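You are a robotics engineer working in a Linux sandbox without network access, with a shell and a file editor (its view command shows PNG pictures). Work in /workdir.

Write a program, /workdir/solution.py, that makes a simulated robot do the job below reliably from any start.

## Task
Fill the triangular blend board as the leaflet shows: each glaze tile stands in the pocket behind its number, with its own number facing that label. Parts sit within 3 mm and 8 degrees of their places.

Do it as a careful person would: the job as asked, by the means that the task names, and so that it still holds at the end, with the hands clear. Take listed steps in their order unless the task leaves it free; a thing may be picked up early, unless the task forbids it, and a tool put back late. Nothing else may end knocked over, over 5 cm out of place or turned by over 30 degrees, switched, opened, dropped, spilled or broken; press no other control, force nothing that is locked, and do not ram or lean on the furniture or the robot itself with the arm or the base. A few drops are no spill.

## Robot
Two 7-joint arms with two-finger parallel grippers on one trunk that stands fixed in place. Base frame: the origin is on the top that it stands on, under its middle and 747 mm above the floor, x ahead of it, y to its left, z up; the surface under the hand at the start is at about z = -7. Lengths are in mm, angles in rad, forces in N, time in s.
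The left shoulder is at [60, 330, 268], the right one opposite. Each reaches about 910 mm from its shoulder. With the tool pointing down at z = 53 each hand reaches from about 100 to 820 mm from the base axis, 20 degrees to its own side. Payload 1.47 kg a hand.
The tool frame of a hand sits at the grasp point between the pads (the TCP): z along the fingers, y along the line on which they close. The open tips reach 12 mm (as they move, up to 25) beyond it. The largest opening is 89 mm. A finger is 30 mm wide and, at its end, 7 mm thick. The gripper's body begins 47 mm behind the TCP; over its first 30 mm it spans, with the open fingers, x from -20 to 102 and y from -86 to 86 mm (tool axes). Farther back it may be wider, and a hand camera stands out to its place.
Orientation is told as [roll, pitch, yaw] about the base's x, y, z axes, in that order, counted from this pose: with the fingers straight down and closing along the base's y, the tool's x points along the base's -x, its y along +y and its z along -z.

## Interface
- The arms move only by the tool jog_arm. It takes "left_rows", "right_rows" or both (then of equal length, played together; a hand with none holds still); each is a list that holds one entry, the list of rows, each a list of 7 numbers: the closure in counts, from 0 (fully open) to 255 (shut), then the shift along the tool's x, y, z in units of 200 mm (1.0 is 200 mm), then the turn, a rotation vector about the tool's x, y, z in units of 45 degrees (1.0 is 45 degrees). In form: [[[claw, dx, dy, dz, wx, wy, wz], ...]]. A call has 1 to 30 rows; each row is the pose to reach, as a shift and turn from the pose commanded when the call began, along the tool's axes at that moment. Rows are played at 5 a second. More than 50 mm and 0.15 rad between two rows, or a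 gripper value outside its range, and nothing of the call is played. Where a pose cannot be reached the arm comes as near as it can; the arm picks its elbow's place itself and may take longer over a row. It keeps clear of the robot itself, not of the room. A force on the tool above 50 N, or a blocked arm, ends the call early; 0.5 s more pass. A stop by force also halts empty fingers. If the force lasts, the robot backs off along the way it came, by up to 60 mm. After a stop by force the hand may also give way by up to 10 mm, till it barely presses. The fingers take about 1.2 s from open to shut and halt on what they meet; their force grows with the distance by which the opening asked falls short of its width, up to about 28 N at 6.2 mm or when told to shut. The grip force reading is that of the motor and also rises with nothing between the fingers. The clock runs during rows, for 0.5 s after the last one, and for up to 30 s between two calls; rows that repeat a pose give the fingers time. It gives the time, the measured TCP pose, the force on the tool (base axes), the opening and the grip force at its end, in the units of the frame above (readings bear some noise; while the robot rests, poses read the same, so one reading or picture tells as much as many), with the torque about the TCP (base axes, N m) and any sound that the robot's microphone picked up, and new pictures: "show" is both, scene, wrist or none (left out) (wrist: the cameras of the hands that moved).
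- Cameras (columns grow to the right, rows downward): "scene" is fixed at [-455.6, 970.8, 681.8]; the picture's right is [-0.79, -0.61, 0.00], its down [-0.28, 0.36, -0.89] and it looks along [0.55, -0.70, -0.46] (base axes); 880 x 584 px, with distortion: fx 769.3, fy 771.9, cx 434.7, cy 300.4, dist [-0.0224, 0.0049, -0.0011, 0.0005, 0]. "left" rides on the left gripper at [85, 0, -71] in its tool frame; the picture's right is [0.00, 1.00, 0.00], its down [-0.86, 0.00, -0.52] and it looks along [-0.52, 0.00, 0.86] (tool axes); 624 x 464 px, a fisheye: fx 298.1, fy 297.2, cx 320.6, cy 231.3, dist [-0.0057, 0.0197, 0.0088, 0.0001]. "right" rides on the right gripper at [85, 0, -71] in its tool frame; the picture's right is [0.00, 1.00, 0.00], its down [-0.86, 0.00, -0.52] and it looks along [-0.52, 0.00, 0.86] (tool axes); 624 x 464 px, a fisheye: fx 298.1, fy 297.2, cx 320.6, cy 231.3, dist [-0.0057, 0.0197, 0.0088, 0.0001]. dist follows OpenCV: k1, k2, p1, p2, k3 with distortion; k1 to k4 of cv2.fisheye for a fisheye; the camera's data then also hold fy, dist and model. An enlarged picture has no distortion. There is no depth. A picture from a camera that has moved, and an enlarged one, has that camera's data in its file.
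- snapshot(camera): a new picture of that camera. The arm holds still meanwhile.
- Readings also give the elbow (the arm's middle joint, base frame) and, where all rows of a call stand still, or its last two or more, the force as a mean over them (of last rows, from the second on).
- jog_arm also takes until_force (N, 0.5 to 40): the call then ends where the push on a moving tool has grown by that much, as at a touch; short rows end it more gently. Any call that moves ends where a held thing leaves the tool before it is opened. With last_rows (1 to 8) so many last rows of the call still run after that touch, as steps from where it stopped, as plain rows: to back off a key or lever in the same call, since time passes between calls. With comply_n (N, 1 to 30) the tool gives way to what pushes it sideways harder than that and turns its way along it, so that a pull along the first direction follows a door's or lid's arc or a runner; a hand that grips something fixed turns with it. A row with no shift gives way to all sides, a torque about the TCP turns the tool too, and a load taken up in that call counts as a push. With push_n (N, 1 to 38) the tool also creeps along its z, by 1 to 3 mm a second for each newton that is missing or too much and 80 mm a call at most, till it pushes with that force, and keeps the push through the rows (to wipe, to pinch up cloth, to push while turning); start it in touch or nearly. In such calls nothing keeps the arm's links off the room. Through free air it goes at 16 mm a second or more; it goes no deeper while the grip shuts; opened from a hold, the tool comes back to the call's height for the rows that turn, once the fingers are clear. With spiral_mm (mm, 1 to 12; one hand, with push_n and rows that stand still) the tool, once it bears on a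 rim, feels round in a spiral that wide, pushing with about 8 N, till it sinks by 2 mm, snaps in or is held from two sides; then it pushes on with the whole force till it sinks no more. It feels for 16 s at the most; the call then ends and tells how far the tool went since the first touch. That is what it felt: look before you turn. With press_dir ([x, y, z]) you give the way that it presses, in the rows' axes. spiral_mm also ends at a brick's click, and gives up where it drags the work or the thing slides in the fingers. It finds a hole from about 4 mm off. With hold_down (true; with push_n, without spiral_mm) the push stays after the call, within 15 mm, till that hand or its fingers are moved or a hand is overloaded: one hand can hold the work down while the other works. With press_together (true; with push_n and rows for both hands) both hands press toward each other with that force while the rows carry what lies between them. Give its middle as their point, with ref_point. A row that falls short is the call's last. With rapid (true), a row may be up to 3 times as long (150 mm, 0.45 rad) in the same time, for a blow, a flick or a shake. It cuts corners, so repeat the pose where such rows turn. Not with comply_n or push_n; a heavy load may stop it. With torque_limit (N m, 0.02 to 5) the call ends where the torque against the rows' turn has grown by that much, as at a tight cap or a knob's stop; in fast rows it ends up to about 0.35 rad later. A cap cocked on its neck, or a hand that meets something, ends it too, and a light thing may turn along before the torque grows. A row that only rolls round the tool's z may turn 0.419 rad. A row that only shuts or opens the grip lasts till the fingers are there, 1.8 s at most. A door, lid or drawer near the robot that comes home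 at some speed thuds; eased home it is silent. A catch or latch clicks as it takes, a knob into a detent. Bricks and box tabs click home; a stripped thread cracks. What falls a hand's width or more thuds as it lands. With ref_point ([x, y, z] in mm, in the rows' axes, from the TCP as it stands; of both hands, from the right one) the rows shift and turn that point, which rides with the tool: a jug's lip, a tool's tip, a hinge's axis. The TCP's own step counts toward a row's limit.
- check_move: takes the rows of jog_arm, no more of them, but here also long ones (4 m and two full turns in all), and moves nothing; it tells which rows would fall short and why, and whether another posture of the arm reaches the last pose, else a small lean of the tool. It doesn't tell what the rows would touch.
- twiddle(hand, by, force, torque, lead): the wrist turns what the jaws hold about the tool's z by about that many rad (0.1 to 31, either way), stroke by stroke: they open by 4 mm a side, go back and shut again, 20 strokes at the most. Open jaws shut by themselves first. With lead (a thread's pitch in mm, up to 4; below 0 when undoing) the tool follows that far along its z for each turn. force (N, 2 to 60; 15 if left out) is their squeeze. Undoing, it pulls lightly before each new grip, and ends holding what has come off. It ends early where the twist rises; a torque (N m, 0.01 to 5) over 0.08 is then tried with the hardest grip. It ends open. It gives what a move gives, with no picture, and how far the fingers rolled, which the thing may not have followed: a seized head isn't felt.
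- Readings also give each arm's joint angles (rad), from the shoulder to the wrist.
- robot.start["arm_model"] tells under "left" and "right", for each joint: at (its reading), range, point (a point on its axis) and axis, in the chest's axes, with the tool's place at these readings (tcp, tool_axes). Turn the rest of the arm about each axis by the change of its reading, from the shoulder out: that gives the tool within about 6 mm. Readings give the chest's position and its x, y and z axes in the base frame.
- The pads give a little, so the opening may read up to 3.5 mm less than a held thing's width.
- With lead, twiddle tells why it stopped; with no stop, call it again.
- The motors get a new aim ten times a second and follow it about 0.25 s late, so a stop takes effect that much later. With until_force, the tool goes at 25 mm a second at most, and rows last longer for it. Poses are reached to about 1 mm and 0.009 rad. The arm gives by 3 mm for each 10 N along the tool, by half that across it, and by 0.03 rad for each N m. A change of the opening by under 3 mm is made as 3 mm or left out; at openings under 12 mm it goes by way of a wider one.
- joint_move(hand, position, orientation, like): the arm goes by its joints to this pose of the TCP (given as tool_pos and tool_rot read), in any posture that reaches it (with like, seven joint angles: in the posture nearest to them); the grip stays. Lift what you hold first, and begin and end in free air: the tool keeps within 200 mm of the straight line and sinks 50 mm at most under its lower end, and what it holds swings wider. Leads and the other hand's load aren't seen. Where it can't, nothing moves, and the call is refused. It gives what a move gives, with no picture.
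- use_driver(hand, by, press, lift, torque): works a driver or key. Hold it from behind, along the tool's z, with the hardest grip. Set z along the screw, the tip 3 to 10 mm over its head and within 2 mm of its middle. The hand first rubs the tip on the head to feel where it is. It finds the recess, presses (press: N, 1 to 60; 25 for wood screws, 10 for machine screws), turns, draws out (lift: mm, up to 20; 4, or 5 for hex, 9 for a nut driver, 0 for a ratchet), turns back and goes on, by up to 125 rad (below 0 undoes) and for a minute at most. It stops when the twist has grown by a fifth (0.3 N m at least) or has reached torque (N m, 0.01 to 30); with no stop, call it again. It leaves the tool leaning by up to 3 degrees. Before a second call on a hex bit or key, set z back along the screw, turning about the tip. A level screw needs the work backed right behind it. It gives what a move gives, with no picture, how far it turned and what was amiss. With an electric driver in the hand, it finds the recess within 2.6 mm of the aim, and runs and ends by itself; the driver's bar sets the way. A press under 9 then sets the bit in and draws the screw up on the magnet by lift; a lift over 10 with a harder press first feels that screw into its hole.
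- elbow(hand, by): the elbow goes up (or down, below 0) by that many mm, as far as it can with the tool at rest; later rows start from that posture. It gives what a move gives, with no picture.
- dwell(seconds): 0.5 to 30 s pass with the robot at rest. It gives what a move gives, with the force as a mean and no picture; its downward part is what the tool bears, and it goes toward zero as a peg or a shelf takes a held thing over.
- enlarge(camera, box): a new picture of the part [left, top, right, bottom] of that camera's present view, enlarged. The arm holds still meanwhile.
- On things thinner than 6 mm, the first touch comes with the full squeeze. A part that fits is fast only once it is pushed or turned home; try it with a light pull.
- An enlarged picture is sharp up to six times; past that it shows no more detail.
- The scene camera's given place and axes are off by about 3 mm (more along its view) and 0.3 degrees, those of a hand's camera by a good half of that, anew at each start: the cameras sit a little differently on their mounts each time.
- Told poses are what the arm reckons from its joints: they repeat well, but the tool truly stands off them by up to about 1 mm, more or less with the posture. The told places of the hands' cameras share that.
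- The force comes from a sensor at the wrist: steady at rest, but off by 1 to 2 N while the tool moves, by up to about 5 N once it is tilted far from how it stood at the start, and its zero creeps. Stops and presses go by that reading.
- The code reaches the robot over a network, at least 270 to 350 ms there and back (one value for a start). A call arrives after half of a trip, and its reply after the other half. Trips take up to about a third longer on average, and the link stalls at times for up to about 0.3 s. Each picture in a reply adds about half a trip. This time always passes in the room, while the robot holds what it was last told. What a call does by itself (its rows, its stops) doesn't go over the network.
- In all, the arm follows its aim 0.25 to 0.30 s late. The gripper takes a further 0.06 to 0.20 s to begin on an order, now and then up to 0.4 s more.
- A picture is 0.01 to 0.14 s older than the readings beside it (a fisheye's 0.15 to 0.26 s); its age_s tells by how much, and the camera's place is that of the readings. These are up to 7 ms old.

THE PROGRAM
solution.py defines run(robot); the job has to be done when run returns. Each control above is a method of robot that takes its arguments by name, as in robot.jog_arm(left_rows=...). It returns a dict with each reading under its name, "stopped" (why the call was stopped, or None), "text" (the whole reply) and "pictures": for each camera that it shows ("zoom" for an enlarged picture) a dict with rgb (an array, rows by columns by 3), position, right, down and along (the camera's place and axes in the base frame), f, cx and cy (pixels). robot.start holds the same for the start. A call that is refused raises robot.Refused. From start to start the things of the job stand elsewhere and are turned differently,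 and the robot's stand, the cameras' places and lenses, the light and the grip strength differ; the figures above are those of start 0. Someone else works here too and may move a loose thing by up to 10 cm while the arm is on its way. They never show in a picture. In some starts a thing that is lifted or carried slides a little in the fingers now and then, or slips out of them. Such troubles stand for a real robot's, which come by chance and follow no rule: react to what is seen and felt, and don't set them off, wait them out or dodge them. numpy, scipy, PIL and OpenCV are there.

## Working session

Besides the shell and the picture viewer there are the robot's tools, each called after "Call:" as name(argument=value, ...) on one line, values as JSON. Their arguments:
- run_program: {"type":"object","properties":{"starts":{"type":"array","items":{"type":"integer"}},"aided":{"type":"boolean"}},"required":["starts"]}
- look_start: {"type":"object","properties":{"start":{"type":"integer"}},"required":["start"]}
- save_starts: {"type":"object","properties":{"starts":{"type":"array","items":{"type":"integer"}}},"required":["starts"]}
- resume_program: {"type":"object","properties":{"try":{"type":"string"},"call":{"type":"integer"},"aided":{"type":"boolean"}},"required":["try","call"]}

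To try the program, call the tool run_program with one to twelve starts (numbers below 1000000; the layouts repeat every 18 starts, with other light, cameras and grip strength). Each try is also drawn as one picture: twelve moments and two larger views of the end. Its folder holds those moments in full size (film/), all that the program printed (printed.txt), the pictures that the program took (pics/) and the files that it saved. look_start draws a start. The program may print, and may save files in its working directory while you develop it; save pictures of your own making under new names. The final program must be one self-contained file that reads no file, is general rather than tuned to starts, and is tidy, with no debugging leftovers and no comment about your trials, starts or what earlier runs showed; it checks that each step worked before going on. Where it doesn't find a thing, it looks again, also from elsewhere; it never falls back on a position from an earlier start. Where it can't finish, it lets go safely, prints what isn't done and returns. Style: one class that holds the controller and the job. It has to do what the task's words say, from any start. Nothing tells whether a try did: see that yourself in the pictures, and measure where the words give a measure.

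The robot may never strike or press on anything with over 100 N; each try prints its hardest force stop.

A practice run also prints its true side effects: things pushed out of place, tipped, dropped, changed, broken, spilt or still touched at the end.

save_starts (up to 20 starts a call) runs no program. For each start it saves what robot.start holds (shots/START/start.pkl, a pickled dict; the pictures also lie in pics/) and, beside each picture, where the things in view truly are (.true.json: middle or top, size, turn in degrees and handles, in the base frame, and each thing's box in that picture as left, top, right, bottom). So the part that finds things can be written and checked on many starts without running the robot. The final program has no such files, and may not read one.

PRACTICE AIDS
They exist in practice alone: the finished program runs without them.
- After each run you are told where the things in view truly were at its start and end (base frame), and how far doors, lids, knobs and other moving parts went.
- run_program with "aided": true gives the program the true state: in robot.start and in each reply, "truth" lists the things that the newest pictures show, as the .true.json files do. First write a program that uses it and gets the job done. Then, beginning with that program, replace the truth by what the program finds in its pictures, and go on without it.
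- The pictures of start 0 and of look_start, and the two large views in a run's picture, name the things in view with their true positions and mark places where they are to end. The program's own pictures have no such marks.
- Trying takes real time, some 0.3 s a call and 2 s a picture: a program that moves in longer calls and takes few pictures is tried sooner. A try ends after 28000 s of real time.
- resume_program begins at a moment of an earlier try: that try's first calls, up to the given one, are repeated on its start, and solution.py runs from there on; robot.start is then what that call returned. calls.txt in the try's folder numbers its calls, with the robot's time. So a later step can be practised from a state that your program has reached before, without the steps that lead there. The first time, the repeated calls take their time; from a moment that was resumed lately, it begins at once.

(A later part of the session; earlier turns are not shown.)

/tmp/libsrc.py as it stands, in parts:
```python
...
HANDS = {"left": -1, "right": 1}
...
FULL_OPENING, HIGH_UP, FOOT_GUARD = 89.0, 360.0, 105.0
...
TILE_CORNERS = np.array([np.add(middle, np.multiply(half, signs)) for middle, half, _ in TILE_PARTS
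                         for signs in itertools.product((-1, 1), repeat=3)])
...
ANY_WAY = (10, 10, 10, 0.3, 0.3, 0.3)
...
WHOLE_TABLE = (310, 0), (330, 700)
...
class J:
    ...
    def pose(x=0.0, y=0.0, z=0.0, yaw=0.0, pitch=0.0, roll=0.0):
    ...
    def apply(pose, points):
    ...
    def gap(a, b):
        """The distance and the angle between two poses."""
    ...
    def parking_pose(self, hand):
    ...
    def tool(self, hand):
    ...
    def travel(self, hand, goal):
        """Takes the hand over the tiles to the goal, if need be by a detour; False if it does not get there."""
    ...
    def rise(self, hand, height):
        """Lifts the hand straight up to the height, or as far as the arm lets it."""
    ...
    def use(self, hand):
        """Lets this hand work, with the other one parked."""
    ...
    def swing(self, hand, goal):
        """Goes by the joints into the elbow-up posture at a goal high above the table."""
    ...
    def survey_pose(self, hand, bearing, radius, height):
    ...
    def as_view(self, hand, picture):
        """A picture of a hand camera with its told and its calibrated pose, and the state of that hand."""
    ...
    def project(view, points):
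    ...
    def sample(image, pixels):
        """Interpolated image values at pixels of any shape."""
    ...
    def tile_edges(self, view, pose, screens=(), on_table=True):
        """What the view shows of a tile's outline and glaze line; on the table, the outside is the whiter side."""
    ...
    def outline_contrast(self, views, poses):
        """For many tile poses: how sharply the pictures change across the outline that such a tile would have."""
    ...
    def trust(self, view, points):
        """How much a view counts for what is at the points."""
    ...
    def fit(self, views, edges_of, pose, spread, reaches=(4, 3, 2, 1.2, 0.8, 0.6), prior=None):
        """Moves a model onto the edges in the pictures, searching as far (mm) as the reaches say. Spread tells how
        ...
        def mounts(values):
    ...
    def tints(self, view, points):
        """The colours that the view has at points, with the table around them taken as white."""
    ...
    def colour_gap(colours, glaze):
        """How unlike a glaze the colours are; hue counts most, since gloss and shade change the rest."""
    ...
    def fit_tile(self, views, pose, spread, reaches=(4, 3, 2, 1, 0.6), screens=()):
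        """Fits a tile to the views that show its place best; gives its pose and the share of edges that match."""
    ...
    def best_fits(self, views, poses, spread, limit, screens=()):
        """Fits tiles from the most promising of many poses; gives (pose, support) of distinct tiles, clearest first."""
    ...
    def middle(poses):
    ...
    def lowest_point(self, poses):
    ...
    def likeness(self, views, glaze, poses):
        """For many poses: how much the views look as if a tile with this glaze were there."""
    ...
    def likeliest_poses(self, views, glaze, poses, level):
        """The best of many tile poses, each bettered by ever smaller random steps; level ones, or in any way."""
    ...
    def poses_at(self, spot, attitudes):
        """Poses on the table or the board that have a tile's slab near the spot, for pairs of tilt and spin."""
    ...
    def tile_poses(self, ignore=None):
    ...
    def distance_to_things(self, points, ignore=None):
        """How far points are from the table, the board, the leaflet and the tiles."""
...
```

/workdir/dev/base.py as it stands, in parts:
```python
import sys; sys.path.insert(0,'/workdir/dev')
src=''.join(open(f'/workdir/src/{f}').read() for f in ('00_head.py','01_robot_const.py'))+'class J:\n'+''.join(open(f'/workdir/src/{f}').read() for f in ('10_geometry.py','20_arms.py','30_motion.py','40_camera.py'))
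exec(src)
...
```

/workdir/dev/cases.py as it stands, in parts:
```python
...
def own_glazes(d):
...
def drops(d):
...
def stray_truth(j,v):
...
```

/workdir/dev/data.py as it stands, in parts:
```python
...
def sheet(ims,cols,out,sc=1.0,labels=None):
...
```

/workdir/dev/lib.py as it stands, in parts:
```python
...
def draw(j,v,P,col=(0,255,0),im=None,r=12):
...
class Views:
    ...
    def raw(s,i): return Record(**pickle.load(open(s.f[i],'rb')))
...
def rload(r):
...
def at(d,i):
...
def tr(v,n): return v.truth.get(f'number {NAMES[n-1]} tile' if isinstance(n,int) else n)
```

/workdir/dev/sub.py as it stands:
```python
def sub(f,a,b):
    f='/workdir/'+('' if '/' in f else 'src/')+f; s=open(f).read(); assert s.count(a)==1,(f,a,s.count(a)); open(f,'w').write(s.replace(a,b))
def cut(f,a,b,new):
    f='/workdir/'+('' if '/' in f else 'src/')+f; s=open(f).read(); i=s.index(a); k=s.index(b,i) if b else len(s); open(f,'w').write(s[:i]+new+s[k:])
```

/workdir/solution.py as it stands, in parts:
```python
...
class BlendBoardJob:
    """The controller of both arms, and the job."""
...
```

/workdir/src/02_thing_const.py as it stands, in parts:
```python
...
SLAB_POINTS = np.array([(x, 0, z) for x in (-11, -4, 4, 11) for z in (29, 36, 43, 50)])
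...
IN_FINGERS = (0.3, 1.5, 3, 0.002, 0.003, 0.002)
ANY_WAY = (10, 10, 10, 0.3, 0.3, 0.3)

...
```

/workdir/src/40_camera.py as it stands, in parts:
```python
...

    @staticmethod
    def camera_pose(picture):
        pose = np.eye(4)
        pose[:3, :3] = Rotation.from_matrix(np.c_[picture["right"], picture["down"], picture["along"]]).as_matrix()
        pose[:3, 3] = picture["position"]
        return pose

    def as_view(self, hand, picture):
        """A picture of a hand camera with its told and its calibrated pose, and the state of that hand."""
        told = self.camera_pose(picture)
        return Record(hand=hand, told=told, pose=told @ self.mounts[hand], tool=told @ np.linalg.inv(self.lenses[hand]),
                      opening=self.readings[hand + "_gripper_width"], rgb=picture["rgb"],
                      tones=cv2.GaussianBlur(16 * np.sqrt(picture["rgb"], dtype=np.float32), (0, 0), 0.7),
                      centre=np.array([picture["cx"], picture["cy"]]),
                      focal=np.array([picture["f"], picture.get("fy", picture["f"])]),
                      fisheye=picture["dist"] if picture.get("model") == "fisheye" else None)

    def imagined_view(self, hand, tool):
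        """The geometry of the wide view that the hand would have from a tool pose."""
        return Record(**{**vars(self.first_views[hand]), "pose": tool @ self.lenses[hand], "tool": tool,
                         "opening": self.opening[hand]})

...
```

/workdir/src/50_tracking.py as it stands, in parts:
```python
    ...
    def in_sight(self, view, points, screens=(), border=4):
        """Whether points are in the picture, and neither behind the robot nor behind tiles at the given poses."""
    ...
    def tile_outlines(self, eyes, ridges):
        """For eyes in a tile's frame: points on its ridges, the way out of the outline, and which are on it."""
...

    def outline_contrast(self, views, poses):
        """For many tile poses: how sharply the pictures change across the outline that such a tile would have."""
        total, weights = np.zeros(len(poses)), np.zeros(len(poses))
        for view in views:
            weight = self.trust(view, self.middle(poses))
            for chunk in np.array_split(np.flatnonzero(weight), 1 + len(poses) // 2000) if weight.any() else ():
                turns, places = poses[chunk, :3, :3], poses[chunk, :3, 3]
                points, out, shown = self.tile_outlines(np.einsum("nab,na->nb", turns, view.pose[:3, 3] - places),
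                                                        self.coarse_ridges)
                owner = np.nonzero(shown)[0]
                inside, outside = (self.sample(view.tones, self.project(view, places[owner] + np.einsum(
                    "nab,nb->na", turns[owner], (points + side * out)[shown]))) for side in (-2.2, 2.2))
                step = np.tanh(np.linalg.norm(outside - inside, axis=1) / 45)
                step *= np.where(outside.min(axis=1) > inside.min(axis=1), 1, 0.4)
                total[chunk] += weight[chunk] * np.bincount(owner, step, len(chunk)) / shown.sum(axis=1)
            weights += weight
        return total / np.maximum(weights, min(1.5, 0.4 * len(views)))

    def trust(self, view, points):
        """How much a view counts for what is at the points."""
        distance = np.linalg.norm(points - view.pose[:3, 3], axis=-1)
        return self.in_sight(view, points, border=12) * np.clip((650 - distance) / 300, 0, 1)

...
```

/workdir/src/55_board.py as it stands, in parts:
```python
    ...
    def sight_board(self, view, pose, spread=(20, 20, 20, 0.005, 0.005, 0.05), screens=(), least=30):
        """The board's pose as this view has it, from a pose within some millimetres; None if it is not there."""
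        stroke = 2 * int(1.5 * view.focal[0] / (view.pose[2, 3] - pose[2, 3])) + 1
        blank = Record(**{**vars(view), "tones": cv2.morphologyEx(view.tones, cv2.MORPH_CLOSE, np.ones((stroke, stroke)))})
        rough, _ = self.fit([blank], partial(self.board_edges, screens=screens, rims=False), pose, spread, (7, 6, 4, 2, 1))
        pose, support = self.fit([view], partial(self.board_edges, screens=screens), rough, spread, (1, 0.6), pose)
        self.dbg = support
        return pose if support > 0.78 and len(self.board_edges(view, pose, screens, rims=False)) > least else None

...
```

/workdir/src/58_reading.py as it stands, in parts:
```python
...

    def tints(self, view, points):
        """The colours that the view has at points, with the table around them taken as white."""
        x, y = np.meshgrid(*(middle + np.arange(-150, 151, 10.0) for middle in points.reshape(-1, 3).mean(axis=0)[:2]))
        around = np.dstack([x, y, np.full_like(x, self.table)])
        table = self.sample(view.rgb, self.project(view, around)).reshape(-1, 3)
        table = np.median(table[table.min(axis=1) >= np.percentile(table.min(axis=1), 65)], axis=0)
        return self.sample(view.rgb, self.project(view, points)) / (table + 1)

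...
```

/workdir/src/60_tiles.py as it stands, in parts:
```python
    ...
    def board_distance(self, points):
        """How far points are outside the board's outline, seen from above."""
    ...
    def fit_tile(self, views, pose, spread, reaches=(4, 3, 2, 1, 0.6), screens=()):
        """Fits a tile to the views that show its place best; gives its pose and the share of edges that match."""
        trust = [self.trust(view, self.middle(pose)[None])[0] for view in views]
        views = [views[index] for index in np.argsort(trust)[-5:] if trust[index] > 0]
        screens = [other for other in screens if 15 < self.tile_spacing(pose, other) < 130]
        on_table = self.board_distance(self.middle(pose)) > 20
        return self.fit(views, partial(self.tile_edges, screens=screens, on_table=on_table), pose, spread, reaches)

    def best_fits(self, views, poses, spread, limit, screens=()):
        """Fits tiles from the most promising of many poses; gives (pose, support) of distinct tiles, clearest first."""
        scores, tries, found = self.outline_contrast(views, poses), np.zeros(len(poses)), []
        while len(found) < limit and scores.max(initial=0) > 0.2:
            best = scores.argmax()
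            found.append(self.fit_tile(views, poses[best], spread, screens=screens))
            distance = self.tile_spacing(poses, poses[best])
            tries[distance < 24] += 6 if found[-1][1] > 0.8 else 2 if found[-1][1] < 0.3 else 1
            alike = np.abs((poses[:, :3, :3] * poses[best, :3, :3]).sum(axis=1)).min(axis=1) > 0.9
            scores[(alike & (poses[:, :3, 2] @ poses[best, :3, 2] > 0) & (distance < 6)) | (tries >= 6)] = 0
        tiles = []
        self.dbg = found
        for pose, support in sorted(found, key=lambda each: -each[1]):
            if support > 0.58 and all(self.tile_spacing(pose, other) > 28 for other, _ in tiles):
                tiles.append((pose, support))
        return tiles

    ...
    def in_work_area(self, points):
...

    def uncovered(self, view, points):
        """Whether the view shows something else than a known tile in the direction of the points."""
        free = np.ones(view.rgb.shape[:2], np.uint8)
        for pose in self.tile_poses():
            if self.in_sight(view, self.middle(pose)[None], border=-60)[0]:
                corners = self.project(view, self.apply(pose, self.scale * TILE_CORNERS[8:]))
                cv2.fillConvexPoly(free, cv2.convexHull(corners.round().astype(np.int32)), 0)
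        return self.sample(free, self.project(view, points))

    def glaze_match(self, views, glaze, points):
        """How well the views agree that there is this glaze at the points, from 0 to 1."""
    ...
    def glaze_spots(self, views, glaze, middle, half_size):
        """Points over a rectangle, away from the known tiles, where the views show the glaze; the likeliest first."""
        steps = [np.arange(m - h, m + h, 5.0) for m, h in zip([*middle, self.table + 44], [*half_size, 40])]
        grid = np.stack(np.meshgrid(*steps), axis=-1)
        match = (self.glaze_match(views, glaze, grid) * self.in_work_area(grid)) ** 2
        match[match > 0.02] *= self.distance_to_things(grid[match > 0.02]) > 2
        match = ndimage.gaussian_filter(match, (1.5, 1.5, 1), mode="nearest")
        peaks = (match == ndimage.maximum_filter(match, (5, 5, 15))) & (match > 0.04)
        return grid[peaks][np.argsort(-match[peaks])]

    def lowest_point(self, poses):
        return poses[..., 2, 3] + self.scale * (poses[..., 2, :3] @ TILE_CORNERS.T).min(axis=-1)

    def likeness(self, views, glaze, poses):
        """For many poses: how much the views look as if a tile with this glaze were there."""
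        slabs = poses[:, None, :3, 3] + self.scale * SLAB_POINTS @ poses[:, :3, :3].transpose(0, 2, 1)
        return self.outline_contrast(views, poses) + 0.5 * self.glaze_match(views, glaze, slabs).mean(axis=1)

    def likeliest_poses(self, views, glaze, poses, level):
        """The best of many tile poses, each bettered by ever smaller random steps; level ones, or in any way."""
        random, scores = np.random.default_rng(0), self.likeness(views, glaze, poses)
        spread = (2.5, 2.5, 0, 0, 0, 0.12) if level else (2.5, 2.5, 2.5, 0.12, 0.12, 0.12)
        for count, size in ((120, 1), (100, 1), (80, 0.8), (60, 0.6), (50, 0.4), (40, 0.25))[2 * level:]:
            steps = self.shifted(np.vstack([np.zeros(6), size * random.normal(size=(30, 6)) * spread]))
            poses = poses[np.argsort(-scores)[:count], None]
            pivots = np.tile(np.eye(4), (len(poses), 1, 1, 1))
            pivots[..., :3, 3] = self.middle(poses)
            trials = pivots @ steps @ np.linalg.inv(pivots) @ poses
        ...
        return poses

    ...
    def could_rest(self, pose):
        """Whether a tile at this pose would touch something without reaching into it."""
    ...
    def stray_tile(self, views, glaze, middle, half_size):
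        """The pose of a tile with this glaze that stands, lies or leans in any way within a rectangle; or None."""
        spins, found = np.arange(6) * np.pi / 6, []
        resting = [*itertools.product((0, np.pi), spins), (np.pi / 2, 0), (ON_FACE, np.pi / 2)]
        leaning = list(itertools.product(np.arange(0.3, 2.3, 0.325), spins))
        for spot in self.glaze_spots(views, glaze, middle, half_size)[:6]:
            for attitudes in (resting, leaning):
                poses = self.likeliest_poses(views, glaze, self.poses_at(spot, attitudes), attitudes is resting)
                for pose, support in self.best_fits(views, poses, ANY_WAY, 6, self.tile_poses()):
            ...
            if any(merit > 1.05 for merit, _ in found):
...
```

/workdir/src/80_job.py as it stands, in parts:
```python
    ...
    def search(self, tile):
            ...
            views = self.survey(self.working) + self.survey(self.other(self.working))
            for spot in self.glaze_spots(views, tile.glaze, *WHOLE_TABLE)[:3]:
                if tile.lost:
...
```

```bash
cd /workdir/dev && cat > /tmp/t.py <<'EOF'
import sys; sys.path.insert(0,'/workdir/dev')
from cases import *
d=rload('017_start11'); idx=[48,49,50,51,52]
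j,v=at(d,idx[-1]); V=[d.views[i] for i in idx]; t=tr(v,5); print(t, j.scale, tr(v,'blend board'))
for h in HANDS: print(h,j.mounts[h][:3,3],Rotation.from_matrix(j.mounts[h][:3,:3]).as_rotvec()*1000)
g=j.glazes[5]
P=j.likeliest_poses(V,g,j.poses_at(np.array([238.,434,15]),[(np.pi/2,0)]),True)
j.best_fits(V,P,ANY_WAY,6,j.tile_poses()); p,s=max(j.dbg,key=lambda e:e[1]); print(s,j.middle(p))
ims=[]
for w in V:
    q,s=j.fit_tile([w],p,(1,1,1,.01,.01,.01),(2,1,.6)); print(s,j.middle(q)-j.middle(p),(j.middle(q)-j.middle(p))@w.pose[:3,:3],w.focal)
    im=draw(j,w,j.apply(p,j.tile_edges(w,p,j.tile_poses())[:,:3]),(255,0,0),r=10); ims.append(cv2.resize(cv2.getRectSubPix(im,(180,180),tuple(j.project(w,j.middle(p)))),None,fx=2,fy=2))
sheet(ims,3,'/tmp/a.png')
EOF
python3 /tmp/t.py
```

```text
{'name': 'number five tile', 'centre': [228.0, 429.0, 7.0], 'size': [32.0, 24.0, 60.0], 'yaw': 37.0, 'tilt': 91, 'foot_top_z': [-10.0, 23.0]} 1.0000365085217515 {'name': 'blend board', 'centre': [378.0, 51.0, 5.0], 'size': [362.0, 281.0, 29.0], 'yaw': -88.0, 'tilt': 0, 'foot_top_z': [-9.0, 20.0]}
left [ 0.14  0.09 -0.28] [-1.66  0.73  1.14]
right [ 1.48 -0.65 -1.09] [ 1.53  1.47 -2.58]
0.582010582010582 [229.02 428.95   7.17]
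0.7142857142857143 [ 0.29 -0.16 -0.54] [ 0.33 -0.34  0.41] [512.2 512.2]
0.8356164383561644 [-0.42  0.17  0.11] [ 0.02 -0.35 -0.31] [452.1 452.1]
0.72 [-0.38 -0.13  0.2 ] [-0.4  -0.02 -0.21] [527. 527.]
0.38461538461538464 [-1.39 -0.3  -0.15] [ 0.61 -1.15 -0.59] [711.9 711.9]
0.8395061728395061 [-0.96 -0.59  0.24] [ 1.13  0.16 -0.18] [512. 512.]
```

View /tmp/a.png

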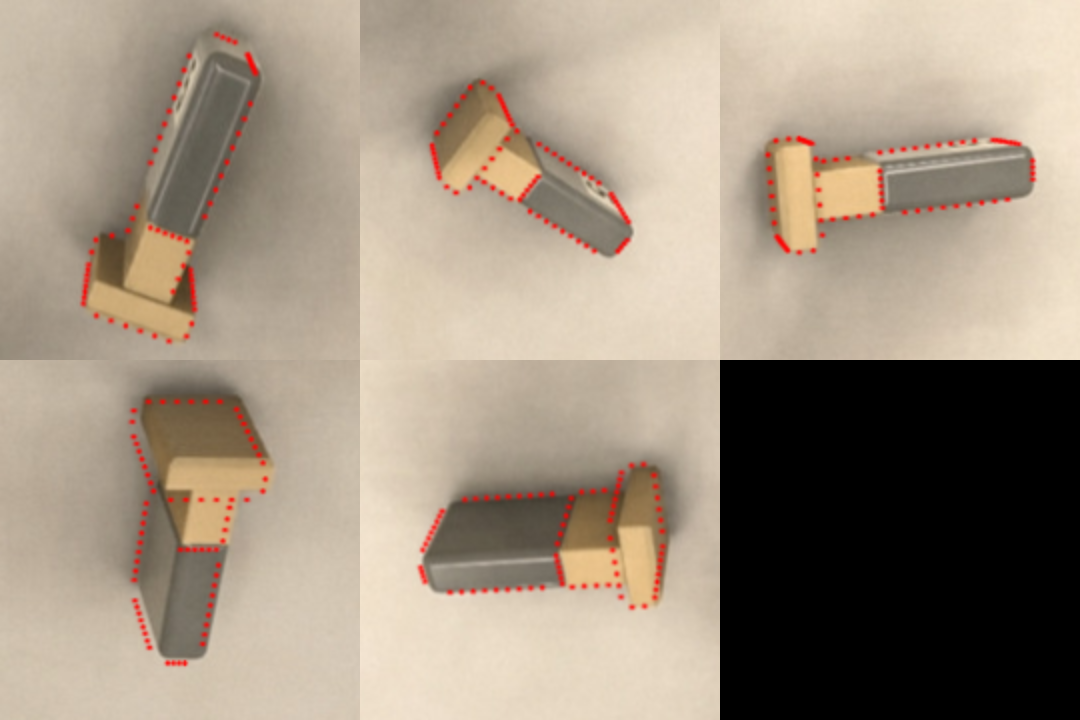

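```bash
cd /workdir/dev && cat > /tmp/t.py <<'EOF'
import sys; sys.path.insert(0,'/workdir/dev')
from cases import *
import collections
for r in ('013_start6','013_start4'):
    d=rload(r); j,_=at(d,0); R=collections.defaultdict(list)
    for i in range(len(d.views)):
        v=d.views.raw(i); a=v.tool@j.lenses[v.hand]; g=j.gap(a,v.told)
        R[v.kind].append((g[0],g[1]*1000,np.linalg.norm((j.apply(a,(0,0,250))-j.apply(v.told,(0,0,250)))@a[:3,:2])))
    for k,x in R.items(): print(r,k,len(x),np.mean(x,0),np.max(x,0))
d=rload('017_start11'); v=d.views.raw(20); print([tr(v,n)['size'] for n in range(1,16)])
EOF
python3 /tmp/t.py
```

```text
013_start6 survey 12 [0.55 1.65 0.45] [0.97 3.06 0.77]
013_start6 study_board 6 [0.4  1.08 0.35] [0.61 1.48 0.76]
013_start6 inspect 17 [0.38 1.45 0.34] [0.94 2.91 0.96]
013_start6 pick 16 [0.35 1.07 0.35] [1.01 2.69 0.98]
013_start6 aim 31 [0.41 1.43 0.38] [1.5  4.36 1.6 ]
013_start6 leave_seated 15 [0.43 1.8  0.38] [0.82 2.89 1.05]
013_start6 views_around 4 [0.35 1.12 0.16] [0.52 1.71 0.28]
013_start4 survey 36 [0.49 2.88 0.69] [1.08 4.29 1.24]
013_start4 study_board 6 [0.48 2.38 0.52] [0.65 3.26 0.84]
013_start4 inspect 19 [0.44 1.88 0.42] [0.85 4.36 0.75]
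013_start4 pick 35 [0.47 2.48 0.48] [1.05 4.75 1.04]
013_start4 aim 28 [0.52 2.27 0.4 ] [0.99 4.02 1.42]
013_start4 leave_seated 14 [0.43 1.75 0.43] [1.03 2.93 1.34]
013_start4 views_around 68 [0.42 2.48 0.47] [0.98 4.25 1.21]
[[32.0, 24.0, 59.0], [32.0, 24.0, 58.0], [32.0, 24.0, 59.0], [32.0, 24.0, 59.0], [32.0, 24.0, 60.0], [32.0, 24.0, 60.0], [32.0, 24.0, 59.0], [32.0, 24.0, 58.0], [32.0, 24.0, 58.0], [32.0, 24.0, 58.0], [32.0, 24.0, 60.0], [32.0, 24.0, 59.0], [32.0, 24.0, 59.0], [32.0, 24.0, 59.0], [32.0, 24.0, 60.0]]
```

```bash
cd /workdir && cat > dev/x_settle.py <<'EOF'

def run(robot):
    j = BlendBoardJob(robot); j.note = lambda *a: None
    j.rise('left', HIGH_UP); j.rise('right', HIGH_UP); j.swing('right', j.parking_pose('right')); j.use('left')
    for b, r in ((0.3, 360), (-0.6, 300), (0.9, 400), (0.8, 380)):
        j.travel('left', j.survey_pose('left', b, r, 220)); T = j.tool('left'); V = []
        for k in range(3):
            p = robot.enlarge(camera='left', box=[210, 60, 430, 280])['pictures']['zoom']; V.append(j.as_view('left', p))
            if k: j.readings = robot.dwell(seconds=1.0)
        for v in V[:2]:
            s = cv2.phaseCorrelate(v.tones[..., 1], V[2].tones[..., 1])[0]
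            print('img', np.round(np.array(s) / v.focal[0] * 300, 2), 'told', np.round(j.gap(v.told, V[2].told), 4), end=' | ')
        print('reading', np.round(j.gap(T, j.tool('left')), 4).tolist(), np.round(j.gap(V[2].tool, j.tool('left')), 4).tolist(), p.get('age_s'))
EOF
python3 dev/build.py dev/x_settle.py
```

```text
1623 lines
```

Call:
run_program(starts=[11], aided=true)

```text
start 11: the program ran to its end; ended at 46 s after 34 calls; force stops 0; side effects: none; picture: runs/018_start11/film.png
truly, at the start (base frame, mm): number one tile middle [318.0, 266.0, 20.0], turned -96.0 degrees; number two tile middle [179.0, -292.0, 20.0], turned -77.0 degrees; number three tile middle [378.0, 287.0, 20.0], turned -74.0 degrees; number four tile middle [213.0, -171.0, 21.0], turned -67.0 degrees; number five tile middle [193.0, 386.0, 21.0], turned -107.0 degrees; number six tile middle [391.0, -169.0, 21.0], turned -53.0 degrees; number seven tile middle [176.0, 227.0, 20.0], turned -84.0 degrees; number eight tile middle [501.0, 315.0, 20.0], turned -75.0 degrees; number nine tile middle [350.0, 340.0, 20.0], turned -134.0 degrees; number ten tile middle [344.0, -238.0, 20.0], turned -122.0 degrees; number eleven tile middle [463.0, -247.0, 21.0], turned -80.0 degrees; number twelve tile middle [139.0, 426.0, 20.0], turned -89.0 degrees; number thirteen tile middle [259.0, 290.0, 20.0], turned -89.0 degrees; number fourteen tile middle [292.0, -169.0, 21.0], turned 90.0 degrees; number fifteen tile middle [341.0, -181.0, 21.0], turned -87.0 degrees; blend board middle [378.0, 51.0, 5.0], turned -88.0 degrees
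truly, at the end (base frame, mm): number one tile middle [318.0, 266.0, 20.0], turned -96.0 degrees; number two tile middle [179.0, -292.0, 20.0], turned -77.0 degrees; number three tile middle [378.0, 287.0, 20.0], turned -74.0 degrees; number four tile middle [213.0, -171.0, 21.0], turned -67.0 degrees; number five tile middle [193.0, 386.0, 21.0], turned -107.0 degrees; number six tile middle [391.0, -169.0, 21.0], turned -53.0 degrees; number seven tile middle [176.0, 227.0, 20.0], turned -84.0 degrees; number eight tile middle [501.0, 315.0, 20.0], turned -75.0 degrees; number nine tile middle [350.0, 340.0, 20.0], turned -134.0 degrees; number ten tile middle [344.0, -238.0, 20.0], turned -122.0 degrees; number eleven tile middle [463.0, -247.0, 21.0], turned -80.0 degrees; number twelve tile middle [139.0, 426.0, 20.0], turned -89.0 degrees; number thirteen tile middle [259.0, 290.0, 20.0], turned -89.0 degrees; number fourteen tile middle [292.0, -169.0, 21.0], turned 90.0 degrees; number fifteen tile middle [341.0, -181.0, 21.0], turned -87.0 degrees; blend board middle [378.0, 51.0, 5.0], turned -88.0 degrees
img [0.07 0.23] told [0.14 0.  ] | img [0.21 0.2 ] told [0.1 0. ] | reading [0.3742, 0.0] [0.4578, 0.0015] 0.251
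img [0.17 0.18] told [0.14 0.  ] | img [0.22 0.2 ] told [0. 0.] | reading [0.4359, 0.0028] [0.3133, 0.0021] 0.22
img [0.26 0.49] told [0.1 0. ] | img [0.19 0.2 ] told [0. 0.] | reading [0.4472, 0.0026] [0.393, 0.0037] 0.224
img [0.15 0.14] told [0.1 0. ] | img [0.22 0.21] told [0.1 0. ] | reading [0.2, 0.0] [0.5099, 0.0034] 0.251
```

```bash
cd /workdir/dev && cat > /tmp/e.py <<'EOF'
import sys; sys.path.insert(0,'/workdir/dev')
from sub import *
cut('60_tiles.py','        on_table = self.board_distance(self.middle(pose)) > 20\n','    def best_fits','''        edges_of = partial(self.tile_edges, screens=screens, on_table=self.board_distance(self.middle(pose)) > 20)
        pose, support = self.fit(views, edges_of, pose, spread, reaches)
        if len(views) > 1 and 0.35 < support < 0.8:
            seen = [self.fit([view], edges_of, pose, VIEW_SLACK, (2.5, 1.5, 0.8))[0] for view in views]
            views = [self.altered(view, pose=pose @ np.linalg.inv(each) @ view.pose) for view, each in zip(views, seen)]
            support = self.fit(views, edges_of, pose, spread, (0.6,))[1]
        return pose, support

''')
sub('02_thing_const.py','ANY_WAY = ','VIEW_SLACK = (1, 1, 1, 0.002, 0.002, 0.002)\nANY_WAY = ')
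cut('40_camera.py','    def imagined_view','    @staticmethod\n    def project','''    @staticmethod
    def altered(view, **changes):
        return Record(**{**vars(view), **changes})

    def imagined_view(self, hand, tool):
        """The geometry of the wide view that the hand would have from a tool pose."""
        return self.altered(self.first_views[hand], pose=tool @ self.lenses[hand], tool=tool, opening=self.opening[hand])

''')
sub('55_board.py','''Record(**{**vars(view), "tones": cv2.morphologyEx(view.tones, cv2.MORPH_CLOSE, np.ones((stroke, stroke)))})''','self.altered(view, tones=cv2.morphologyEx(view.tones, cv2.MORPH_CLOSE, np.ones((stroke, stroke))))')
EOF
python3 /tmp/e.py; cat > t_drop.py <<'EOF'
from cases import *
from multiprocessing import Pool
def one(a):
    r,idx=a; d=rload(r); G=own_glazes(d)
    j,v=at(d,idx[-1]); V=[d.views[i] for i in idx]; n,lost=stray_truth(j,v); t=tr(v,n); c=np.array(t['centre'])
    g=G.get(n,lost.glaze); L=[]
    def note(*a):
        if a[0]=='spot': L.extend(j.dbg)
    j.note=note; t0=time.time()
    if os.environ.get('ALL'):
        spots=j.glaze_spots(V,g,lost.pose[:2,3],(170,170))[:6]
        for s in spots: j.glaze_spots=lambda *a,s=s:[s]; p=j.stray_tile(V,g,lost.pose[:2,3],(170,170))
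    else: p=j.stray_tile(V,g,lost.pose[:2,3],(170,170))
    f=lambda q,s:(round(float(s),2),round(float(j.glaze_match(V,g,j.apply(q,j.scale*SLAB_POINTS)).mean()),2),round(float(j.outline_contrast(V,q[None])[0]),2),int(j.could_rest(q)))
    ok=lambda q:np.linalg.norm(j.middle(q)-c)<5 and abs(np.degrees(np.arccos(np.clip(q[2,2],-1,1)))-t['tilt'])<10
    T=sorted([f(q,s) for q,s in L if ok(q)])[-1:]; F=sorted([f(q,s) for q,s in L if np.linalg.norm(j.middle(q)-c)>25])[-2:]; W=sorted([f(q,s) for q,s in L if not ok(q) and np.linalg.norm(j.middle(q)-c)<25])[-1:]
    return f"{r} {idx[0]} t{n} {c} {t.get('tilt')} {None if p is None else bool(ok(p))} true {T} wrong {W} false {F} {time.time()-t0:.0f}s"
if __name__=='__main__':
    A=[]
    for a in sys.argv[1:]:
        r,*s=a.split(':'); d=rload(r); own_glazes(d); A+=[(r,idx) for idx in drops(d) if not s or str(idx[0]) in s[0].split(',')]
    with Pool(2) as P:
        for l in P.imap(one,A): print(l,flush=True)
EOF
ALL=1 timeout 570 python3 t_drop.py 017_start11 017_start3:30,75,85
```

```text
017_start11 31 t3 [393. 212.  20.] 0 None true [(0.93, 0.73, 0.77, 1)] wrong [] false [(0.69, 0.13, 0.43, 0), (0.83, 0.0, 0.82, 0)] 58s
017_start11 48 t5 [228. 429.   7.] 91 None true [(0.8, 0.89, 0.61, 1)] wrong [(0.34, 0.9, 0.51, 0)] false [(0.45, 0.77, 0.4, 1), (0.48, 0.79, 0.5, 1)] 70s
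017_start11 180 t8 [489. 254.   7.] 91 None true [(0.78, 0.73, 0.65, 1)] wrong [] false [(0.81, 0.0, 0.7, 0), (0.82, 0.0, 0.69, 0)] 57s
017_start11 196 t9 [381.  38.  29.] 97 None true [(0.35, 0.66, 0.52, 1)] wrong [(0.52, 0.87, 0.48, 0)] false [(0.59, 0.33, 0.61, 0), (0.66, 0.36, 0.57, 0)] 69s
017_start11 301 t13 [203. 317.   0.] 97 None true [(0.79, 0.88, 0.67, 1)] wrong [(0.34, 0.9, 0.44, 1)] false [(0.63, 0.39, 0.47, 1), (0.66, 0.4, 0.48, 1)] 87s
017_start11 384 t4 [149. -49.  21.] 0 None true [(0.89, 0.81, 0.79, 1)] wrong [] false [(0.42, 0.43, 0.2, 0), (0.43, 0.43, 0.47, 0)] 73s
017_start11 391 t4 [256.  -7.  50.] 0 None true [(0.82, 0.68, 0.54, 1)] wrong [(0.49, 0.76, 0.5, 0)] false [(0.37, 0.37, 0.38, 0), (0.37, 0.39, 0.31, 1)] 104s
017_start3 30 t3 [383. 135.  52.] 0 None true [(0.81, 0.83, 0.56, 1)] wrong [(0.55, 0.82, 0.59, 1)] false [(0.37, 0.17, 0.38, 1), (0.42, 0.15, 0.52, 0)] 85s
017_start3 75 t6 [330.  52.  38.] 91 None true [(0.82, 0.8, 0.4, 1)] wrong [(0.51, 0.79, 0.41, 1)] false [(0.43, 0.31, 0.43, 0), (0.49, 0.79, 0.44, 1)] 80s
017_start3 85 t4 [176. 113.   1.] 97 None true [(0.7, 0.86, 0.54, 1)] wrong [(0.58, 0.84, 0.62, 0)] false [(0.46, 0.2, 0.51, 0), (0.47, 0.27, 0.38, 1)] 69s
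```

```bash
cd /workdir/dev && cat > t_one.py <<'EOF'
from cases import *
r,i=sys.argv[1].split(':'); d=rload(r); idx=[x for x in drops(d) if x[0]==int(i)][0]
j,v=at(d,idx[-1]); V=[d.views[i] for i in idx]; n,lost=stray_truth(j,v); t=tr(v,n); c=np.array(t['centre']); print(t); g=own_glazes(d).get(n,lost.glaze)
tilt=np.radians(t['tilt'])
P=np.array([j.pose(*c,yaw,tilt)@j.pose(yaw=sp,z=-29.3*j.scale) for yaw in np.arange(0,6.28,.1) for sp in np.arange(0,3.14,.157)])
L=j.likeness(V,g,P); p=P[L.argmax()]; print('likeness',L.max(),'lowest',j.lowest_point(p)-j.board[2,3],p[2,:3])
q,s=j.fit_tile(V,p,ANY_WAY,screens=j.tile_poses()); print(s,j.middle(q),j.likeness(V,g,q[None]),j.could_rest(q))
ims=[]
for w in V:
    im=draw(j,w,j.apply(p,j.tile_edges(w,p,j.tile_poses())[:,:3]),(0,0,255),r=10)
    im=draw(j,w,j.apply(q,j.tile_edges(w,q,j.tile_poses())[:,:3]),(255,255,0),im,r=10); k=int(w.focal[0]*.35); ims.append(cv2.resize(cv2.getRectSubPix(im,(k,k),tuple(j.project(w,c))),(330,330)))
sheet(ims,3,'/tmp/a.png')
EOF
python3 t_one.py 017_start11:196
```

```text
{'name': 'number nine tile', 'centre': [381.0, 38.0, 29.0], 'size': [32.0, 24.0, 58.0], 'yaw': -83.0, 'tilt': 97, 'foot_top_z': [14.0, 45.0]}
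likeness 0.8389285067033889 lowest -10.839149283146686 [-0.94  0.31 -0.12]
0.34276729559748426 [381.1   39.7   29.17] [0.83] False
```

View /tmp/a.png

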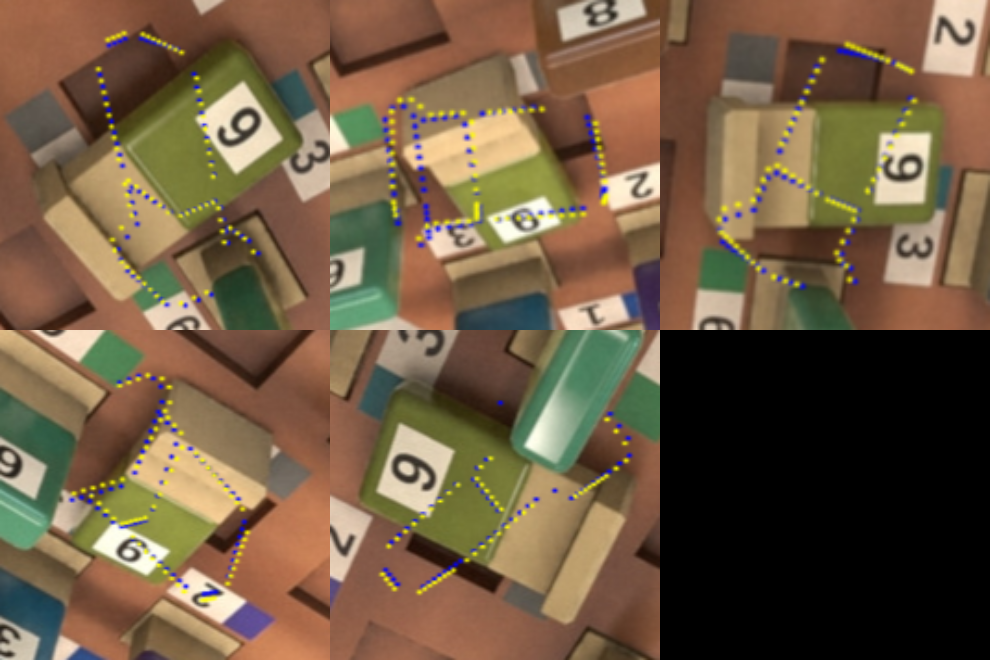

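```bash
cd /workdir/dev && cat > /tmp/t.py <<'EOF'
import sys; sys.path.insert(0,'/workdir/dev')
from cases import *
CL=np.array([(x,0,z) for x in (-11,-4,4,11) for z in (3,8,13)])
def clay(d):
    C=[]
    for i in range(len(d.views)-1):
        if d.views.raw(i).kind!='inspect': continue
        j,_=at(d,i+1); v=d.views[i]
        for t in j.loose:
            if t.number and j.trust(v,j.middle(t.pose)[None])[0]>.5: C.append([np.median(j.tints(v,j.apply(t.pose,j.scale*np.array([(x,y,z) for x in (-11,-4,4,11)]))),axis=0) for y,z in ((-12,4),(-9,8),(-5.5,15))])
        if len(C)>4: break
    return np.median(C,axis=0)
ims=[]
for a in sys.argv[1:]:
    r,i=a.split(':'); d=rload(r); idx=[x for x in drops(d) if x[0]==int(i)][0]; C=clay(d); print(a,C.tolist().__repr__()[:0],C[0],C[1],C[2]); C=C.mean(axis=0)
    j,v=at(d,idx[-1]); V=[d.views[i] for i in idx]; n,lost=stray_truth(j,v); c=np.array(tr(v,n)['centre']); g=own_glazes(d).get(n,lost.glaze)
    for w in (V[0],V[2]):
        white=j.sample(w.rgb,j.project(w,c[None]))[0]/j.tints(w,c[None])[0]
        T=w.rgb/white; m=[1/(1+(j.colour_gap(T,x)/4)**2) for x in (g,C)]
        k=int(w.focal[0]*.55)
        for im in (w.rgb,(255*np.dstack([m[0],m[1],m[1]])).astype(np.uint8)): ims.append(cv2.resize(cv2.getRectSubPix(im,(k,k),tuple(j.project(w,c))),(240,240)))
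sheet(ims,4,'/tmp/a.png')
EOF
python3 /tmp/t.py 017_start11:196 017_start11:180 017_start3:75 017_start3:85
```

```text
017_start11:196  [0.54 0.49 0.39] [0.71 0.63 0.49] [0.59 0.54 0.44]
017_start11:180  [0.54 0.49 0.39] [0.71 0.63 0.49] [0.59 0.54 0.44]
017_start3:75  [0.53 0.49 0.41] [0.61 0.55 0.44] [0.57 0.53 0.44]
017_start3:85  [0.53 0.49 0.41] [0.61 0.55 0.44] [0.57 0.53 0.44]
```

View /tmp/a.png

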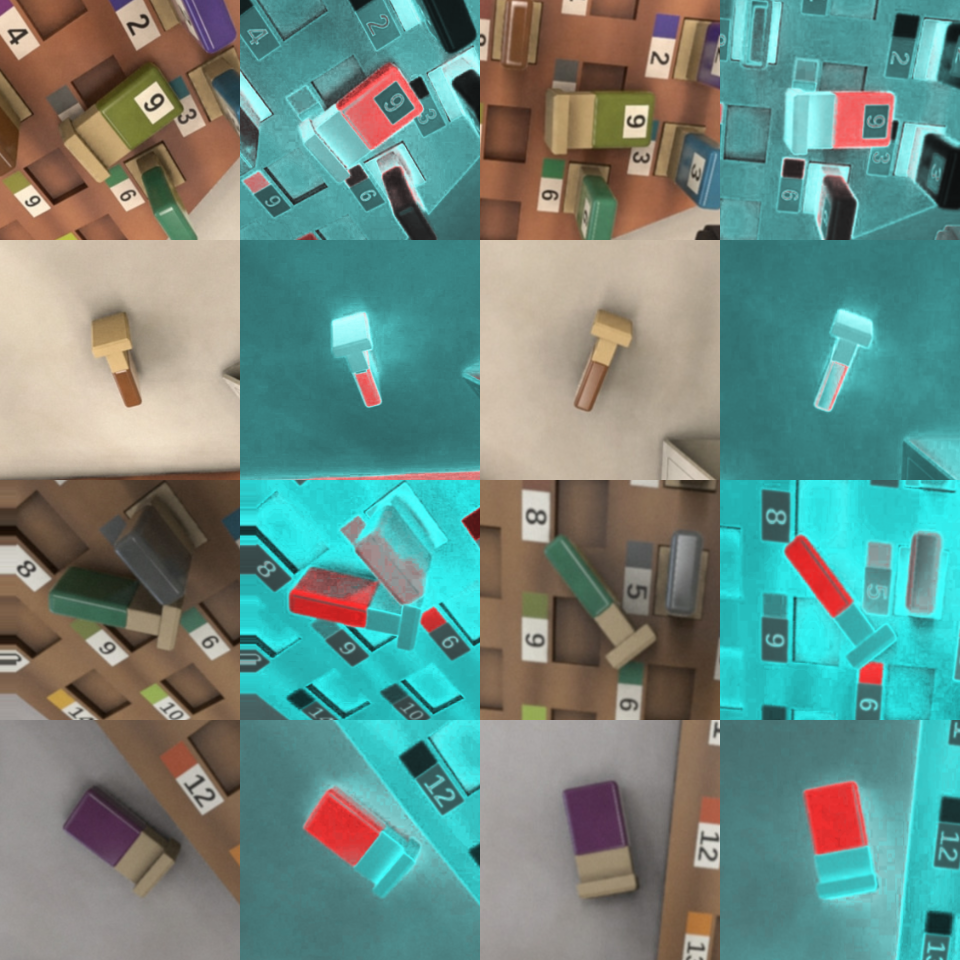

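```bash
cd /workdir/dev && cat > /tmp/e.py <<'EOF'
import sys; sys.path.insert(0,'/workdir/dev')
from sub import *
cut('50_tracking.py','    def outline_contrast','    def trust','''    def likeness(self, views, poses):
        """For many tile poses: how sharply the pictures change across the outline that such a tile would have and,
        in views that have a glaze marked, how well its slab covers that."""
        total, weights, ridges = np.zeros(len(poses)), np.zeros(len(poses)), self.coarse_ridges
        on_board = self.board_distance(self.middle(poses)) < 10
        for view in views:
            weight = self.trust(view, self.middle(poses))
            for chunk in np.array_split(np.flatnonzero(weight), 1 + len(poses) // 2000) if weight.any() else ():
                turns, places = poses[chunk, :3, :3], poses[chunk, :3, 3]
                points, out, shown = self.tile_outlines(np.einsum("nab,na->nb", turns, view.pose[:3, 3] - places), ridges)
                owner, ridge = np.nonzero(shown)
                sides = [self.project(view, places[owner] + np.einsum("nab,nb->na", turns[owner], side[shown]))
                         for side in (points - 2.2 * out, points + 2.2 * out)]
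                inside, outside = self.sample(view.tones, sides)
                step = np.tanh(np.linalg.norm(outside - inside, axis=1) / 45)
                step *= np.where(on_board[chunk][owner] | (outside.min(axis=1) > inside.min(axis=1)), 1, 0.4)
                if view.marked is not None:
                    step += (ridges.part[ridge] == 2) * ((1.5, -0.9) @ self.sample(view.marked, sides))
                total[chunk] += weight[chunk] * np.bincount(owner, step, len(chunk)) / shown.sum(axis=1)
            weights += weight
        return total / np.maximum(weights, min(1.5, 0.4 * len(views)))

''')
sub('40_camera.py','rgb=picture["rgb"],\n','rgb=picture["rgb"], marked=None,\n')
cut('58_reading.py','    def tints(','    @staticmethod\n    def colour_gap','''    @staticmethod
    def palest(colours):
        """The colour of the table among those in a picture; glazes are measured against it."""
        whiteness = colours.min(axis=-1)
        return np.median(colours[whiteness >= np.percentile(whiteness, 70)], axis=0) + 1

    def glaze_of(self, views, pose):
        """The colour of a tile's glaze."""
        slab, colours = self.apply(pose, self.scale * SLAB_POINTS), []
        around = pose[:3, 3] + np.mgrid[-100:101:10, -100:101:10, 0:1].reshape(3, -1).T
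        for view in (view for view in views if self.trust(view, slab).min() > 0.15):
            table = self.palest(self.sample(view.rgb, self.project(view, around)))
            colours += sorted(self.sample(view.rgb, self.project(view, slab)) / table, key=np.min)[:8]
        return np.median(colours, axis=0) if colours else np.ones(3)

''')
sub('60_tiles.py','self.outline_contrast(views, poses), np.zeros','self.likeness(views, poses), np.zeros')
cut('60_tiles.py','    def uncovered','    def lowest_point','''    def mark_glaze(self, view, glaze):
        """The view with two maps: where it shows no known tile, and where it shows this glaze besides."""
        free = np.ones(view.rgb.shape[:2], np.float32)
        for pose in self.tile_poses():
            if self.in_sight(view, self.middle(pose)[None], border=-60)[0]:
                corners = self.project(view, self.apply(pose, self.scale * TILE_CORNERS[8:]))
                cv2.fillConvexPoly(free, cv2.convexHull(corners.round().astype(np.int32)), 0)
        gap = self.colour_gap(view.rgb / self.palest(view.rgb[::8, ::8]), glaze)
        return self.altered(view, free=free, marked=np.float32(1 / (1 + (gap / 4) ** 2)))

    def glaze_match(self, views, points):
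        """How well the views agree that the marked glaze is at the points, from 0 to 1."""
        total, weights = np.zeros((2, *points.shape[:-1]))
        for view in views:
            pixels = self.project(view, points)
            weight = self.trust(view, points) * self.sample(view.free, pixels)
            total, weights = total + weight * self.sample(view.marked, pixels), weights + weight
        return total / np.maximum(weights, 2)

    def glaze_spots(self, views, middle, half_size):
        """Points over a rectangle, away from the known tiles, that have the marked glaze; the likeliest first."""
        steps = [np.arange(m - h, m + h, 5.0) for m, h in zip([*middle, self.table + 44], [*half_size, 40])]
        grid = np.stack(np.meshgrid(*steps), axis=-1)
        match = (self.glaze_match(views, grid) * self.in_work_area(grid)) ** 2
        match[match > 0.02] *= self.distance_to_things(grid[match > 0.02]) > 2
        match = ndimage.gaussian_filter(match, (1.5, 1.5, 1), mode="nearest")
        match = ndimage.white_tophat(match, (13, 13, 1))
        peaks = (match == ndimage.maximum_filter(match, (5, 5, 15))) & (match > 0.03)
        return grid[peaks][np.argsort(-match[peaks])]

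''')
cut('60_tiles.py','    def likeness(','    def likeliest_poses','')
s=open('/workdir/src/60_tiles.py').read()
s=s.replace('(self, views, glaze, poses, level)','(self, views, poses, level)').replace('self.likeness(views, glaze, ','self.likeness(views, ').replace('self.likeliest_poses(views, glaze, ','self.likeliest_poses(views, ').replace('self.glaze_match(views, glaze, ','self.glaze_match(views, ').replace('self.glaze_spots(views, glaze, ','self.glaze_spots(views, ')
s=s.replace('        spins, found = np.arange(6) * np.pi / 6, []\n','        views, spins, found = [self.mark_glaze(view, glaze) for view in views], np.arange(6) * np.pi / 6, []\n')
open('/workdir/src/60_tiles.py','w').write(s)
sub('80_job.py','self.glaze_spots(views, tile.glaze, *WHOLE_TABLE)','self.glaze_spots([self.mark_glaze(view, tile.glaze) for view in views], *WHOLE_TABLE)')
sub('dev/t_drop.py','g=G.get(n,lost.glaze); L=[]','g=G.get(n,lost.glaze); L=[]; V=[j.mark_glaze(w,g) for w in V]; spots=j.glaze_spots(V,lost.pose[:2,3],(170,170))[:6]; rank=np.flatnonzero(np.linalg.norm((spots-c)[:,:2],axis=1)<28)[:1]')
sub('dev/t_drop.py','        spots=j.glaze_spots(V,g,lost.pose[:2,3],(170,170))[:6]\n','')
sub('dev/t_drop.py','j.glaze_match(V,g,','j.glaze_match(V,'); sub('dev/t_drop.py','outline_contrast','likeness'); sub('dev/t_drop.py',"{t.get('tilt')} ","{t.get('tilt')} rank{rank} ")
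sub('dev/t_one.py',"tilt=np.rad","V=[j.mark_glaze(w,g) for w in V]; tilt=np.rad"); sub('dev/t_one.py','likeness(V,g,P)','likeness(V,P)'); sub('dev/t_one.py','likeness(V,g,q','likeness(V,q')
EOF
python3 /tmp/e.py; timeout 570 python3 t_drop.py 017_start11 017_start3 013_start4 013_start15 013_start16
```

```text
017_start11 31 t3 [393. 212.  20.] 0 rank[0] True true [(0.93, 0.74, 1.29, 1)] wrong [] false [] 9s
017_start11 48 t5 [228. 429.   7.] 91 rank[1] True true [(0.8, 0.89, 0.9, 1)] wrong [(0.4, 0.89, 0.8, 0)] false [(0.22, 0.78, 0.71, 1), (0.22, 0.79, 0.72, 1)] 18s
017_start11 180 t8 [489. 254.   7.] 91 rank[0] True true [(0.78, 0.74, 1.04, 1)] wrong [(0.39, 0.66, 0.72, 1)] false [] 9s
017_start11 196 t9 [381.  38.  29.] 97 rank[0] True true [(0.85, 0.72, 1.19, 1)] wrong [(0.5, 0.77, 1.01, 1)] false [(0.42, 0.59, 0.94, 1), (0.48, 0.65, 0.88, 1)] 9s
017_start11 301 t13 [203. 317.   0.] 97 rank[0] True true [(0.82, 0.89, 1.2, 1)] wrong [(0.31, 0.92, 0.97, 1)] false [] 9s
017_start11 384 t4 [149. -49.  21.] 0 rank[0] True true [(0.89, 0.8, 1.29, 1)] wrong [] false [] 9s
017_start11 391 t4 [256.  -7.  50.] 0 rank[0] True true [(0.8, 0.67, 1.27, 1)] wrong [] false [] 14s
017_start3 30 t3 [383. 135.  52.] 0 rank[0] True true [(0.81, 0.83, 1.38, 1)] wrong [] false [] 9s
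017_start3 37 t3 [282.  30.  38.] 90 rank[0] True true [(0.8, 0.78, 1.13, 1)] wrong [(0.5, 0.8, 1.04, 1)] false [(0.35, 0.74, 0.82, 1), (0.42, 0.76, 0.92, 1)] 9s
017_start3 61 t6 [ 413. -133.   22.] 0 rank[0] True true [(0.9, 0.83, 1.29, 1)] wrong [] false [] 9s
017_start3 68 t6 [361.   7.  31.] 97 rank[0] True true [(0.81, 0.82, 1.15, 1)] wrong [(0.54, 0.82, 1.0, 0)] false [(0.52, 0.83, 0.97, 1)] 9s
017_start3 75 t6 [330.  52.  38.] 91 rank[0] True true [(0.82, 0.82, 1.14, 1)] wrong [(0.52, 0.81, 0.88, 1)] false [] 9s
017_start3 80 t6 [339.  78.  38.] 91 rank[0] True true [(0.81, 0.58, 1.15, 1)] wrong [] false [] 9s
017_start3 85 t4 [176. 113.   1.] 97 rank[0] True true [(0.71, 0.86, 0.95, 1)] wrong [(0.46, 0.87, 0.82, 1)] false [] 10s
013_start4 66 t10 [359. 166.  41.] 91 rank[0] True true [(0.88, 0.88, 1.04, 1)] wrong [(0.57, 0.88, 1.07, 1)] false [(0.55, 0.69, 0.75, 1)] 6s
013_start4 108 t14 [305.  26.  13.] 91 rank[2] True true [(0.81, 0.77, 1.0, 1)] wrong [] false [(0.43, 0.78, 0.82, 0), (0.44, 0.77, 0.87, 1)] 25s
013_start4 187 t15 [ 141. -112.   13.] 91 rank[0] True true [(0.79, 0.88, 0.97, 1)] wrong [(0.49, 0.87, 0.91, 0)] false [(0.35, 0.6, 0.66, 1)] 6s
013_start15 48 t5 [159. 301.  28.] 36 rank[0] True true [(0.74, 0.83, 0.98, 1)] wrong [(0.42, 0.82, 0.89, 0)] false [(0.22, 0.86, 0.67, 1), (0.28, 0.86, 0.72, 1)] 5s
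013_start15 113 t8 [497. 194.  12.] 91 rank[1] True true [(0.83, 0.88, 1.09, 1)] wrong [(0.39, 0.87, 0.68, 1)] false [(0.44, 0.63, 0.6, 0), (0.44, 0.69, 0.57, 1)] 11s
013_start16 46 t6 [465.  62.  17.] 91 rank[0] True true [(0.72, 0.78, 0.96, 1)] wrong [(0.37, 0.73, 0.77, 1)] false [(0.25, 0.67, 0.76, 1), (0.39, 0.77, 0.69, 1)] 7s
```

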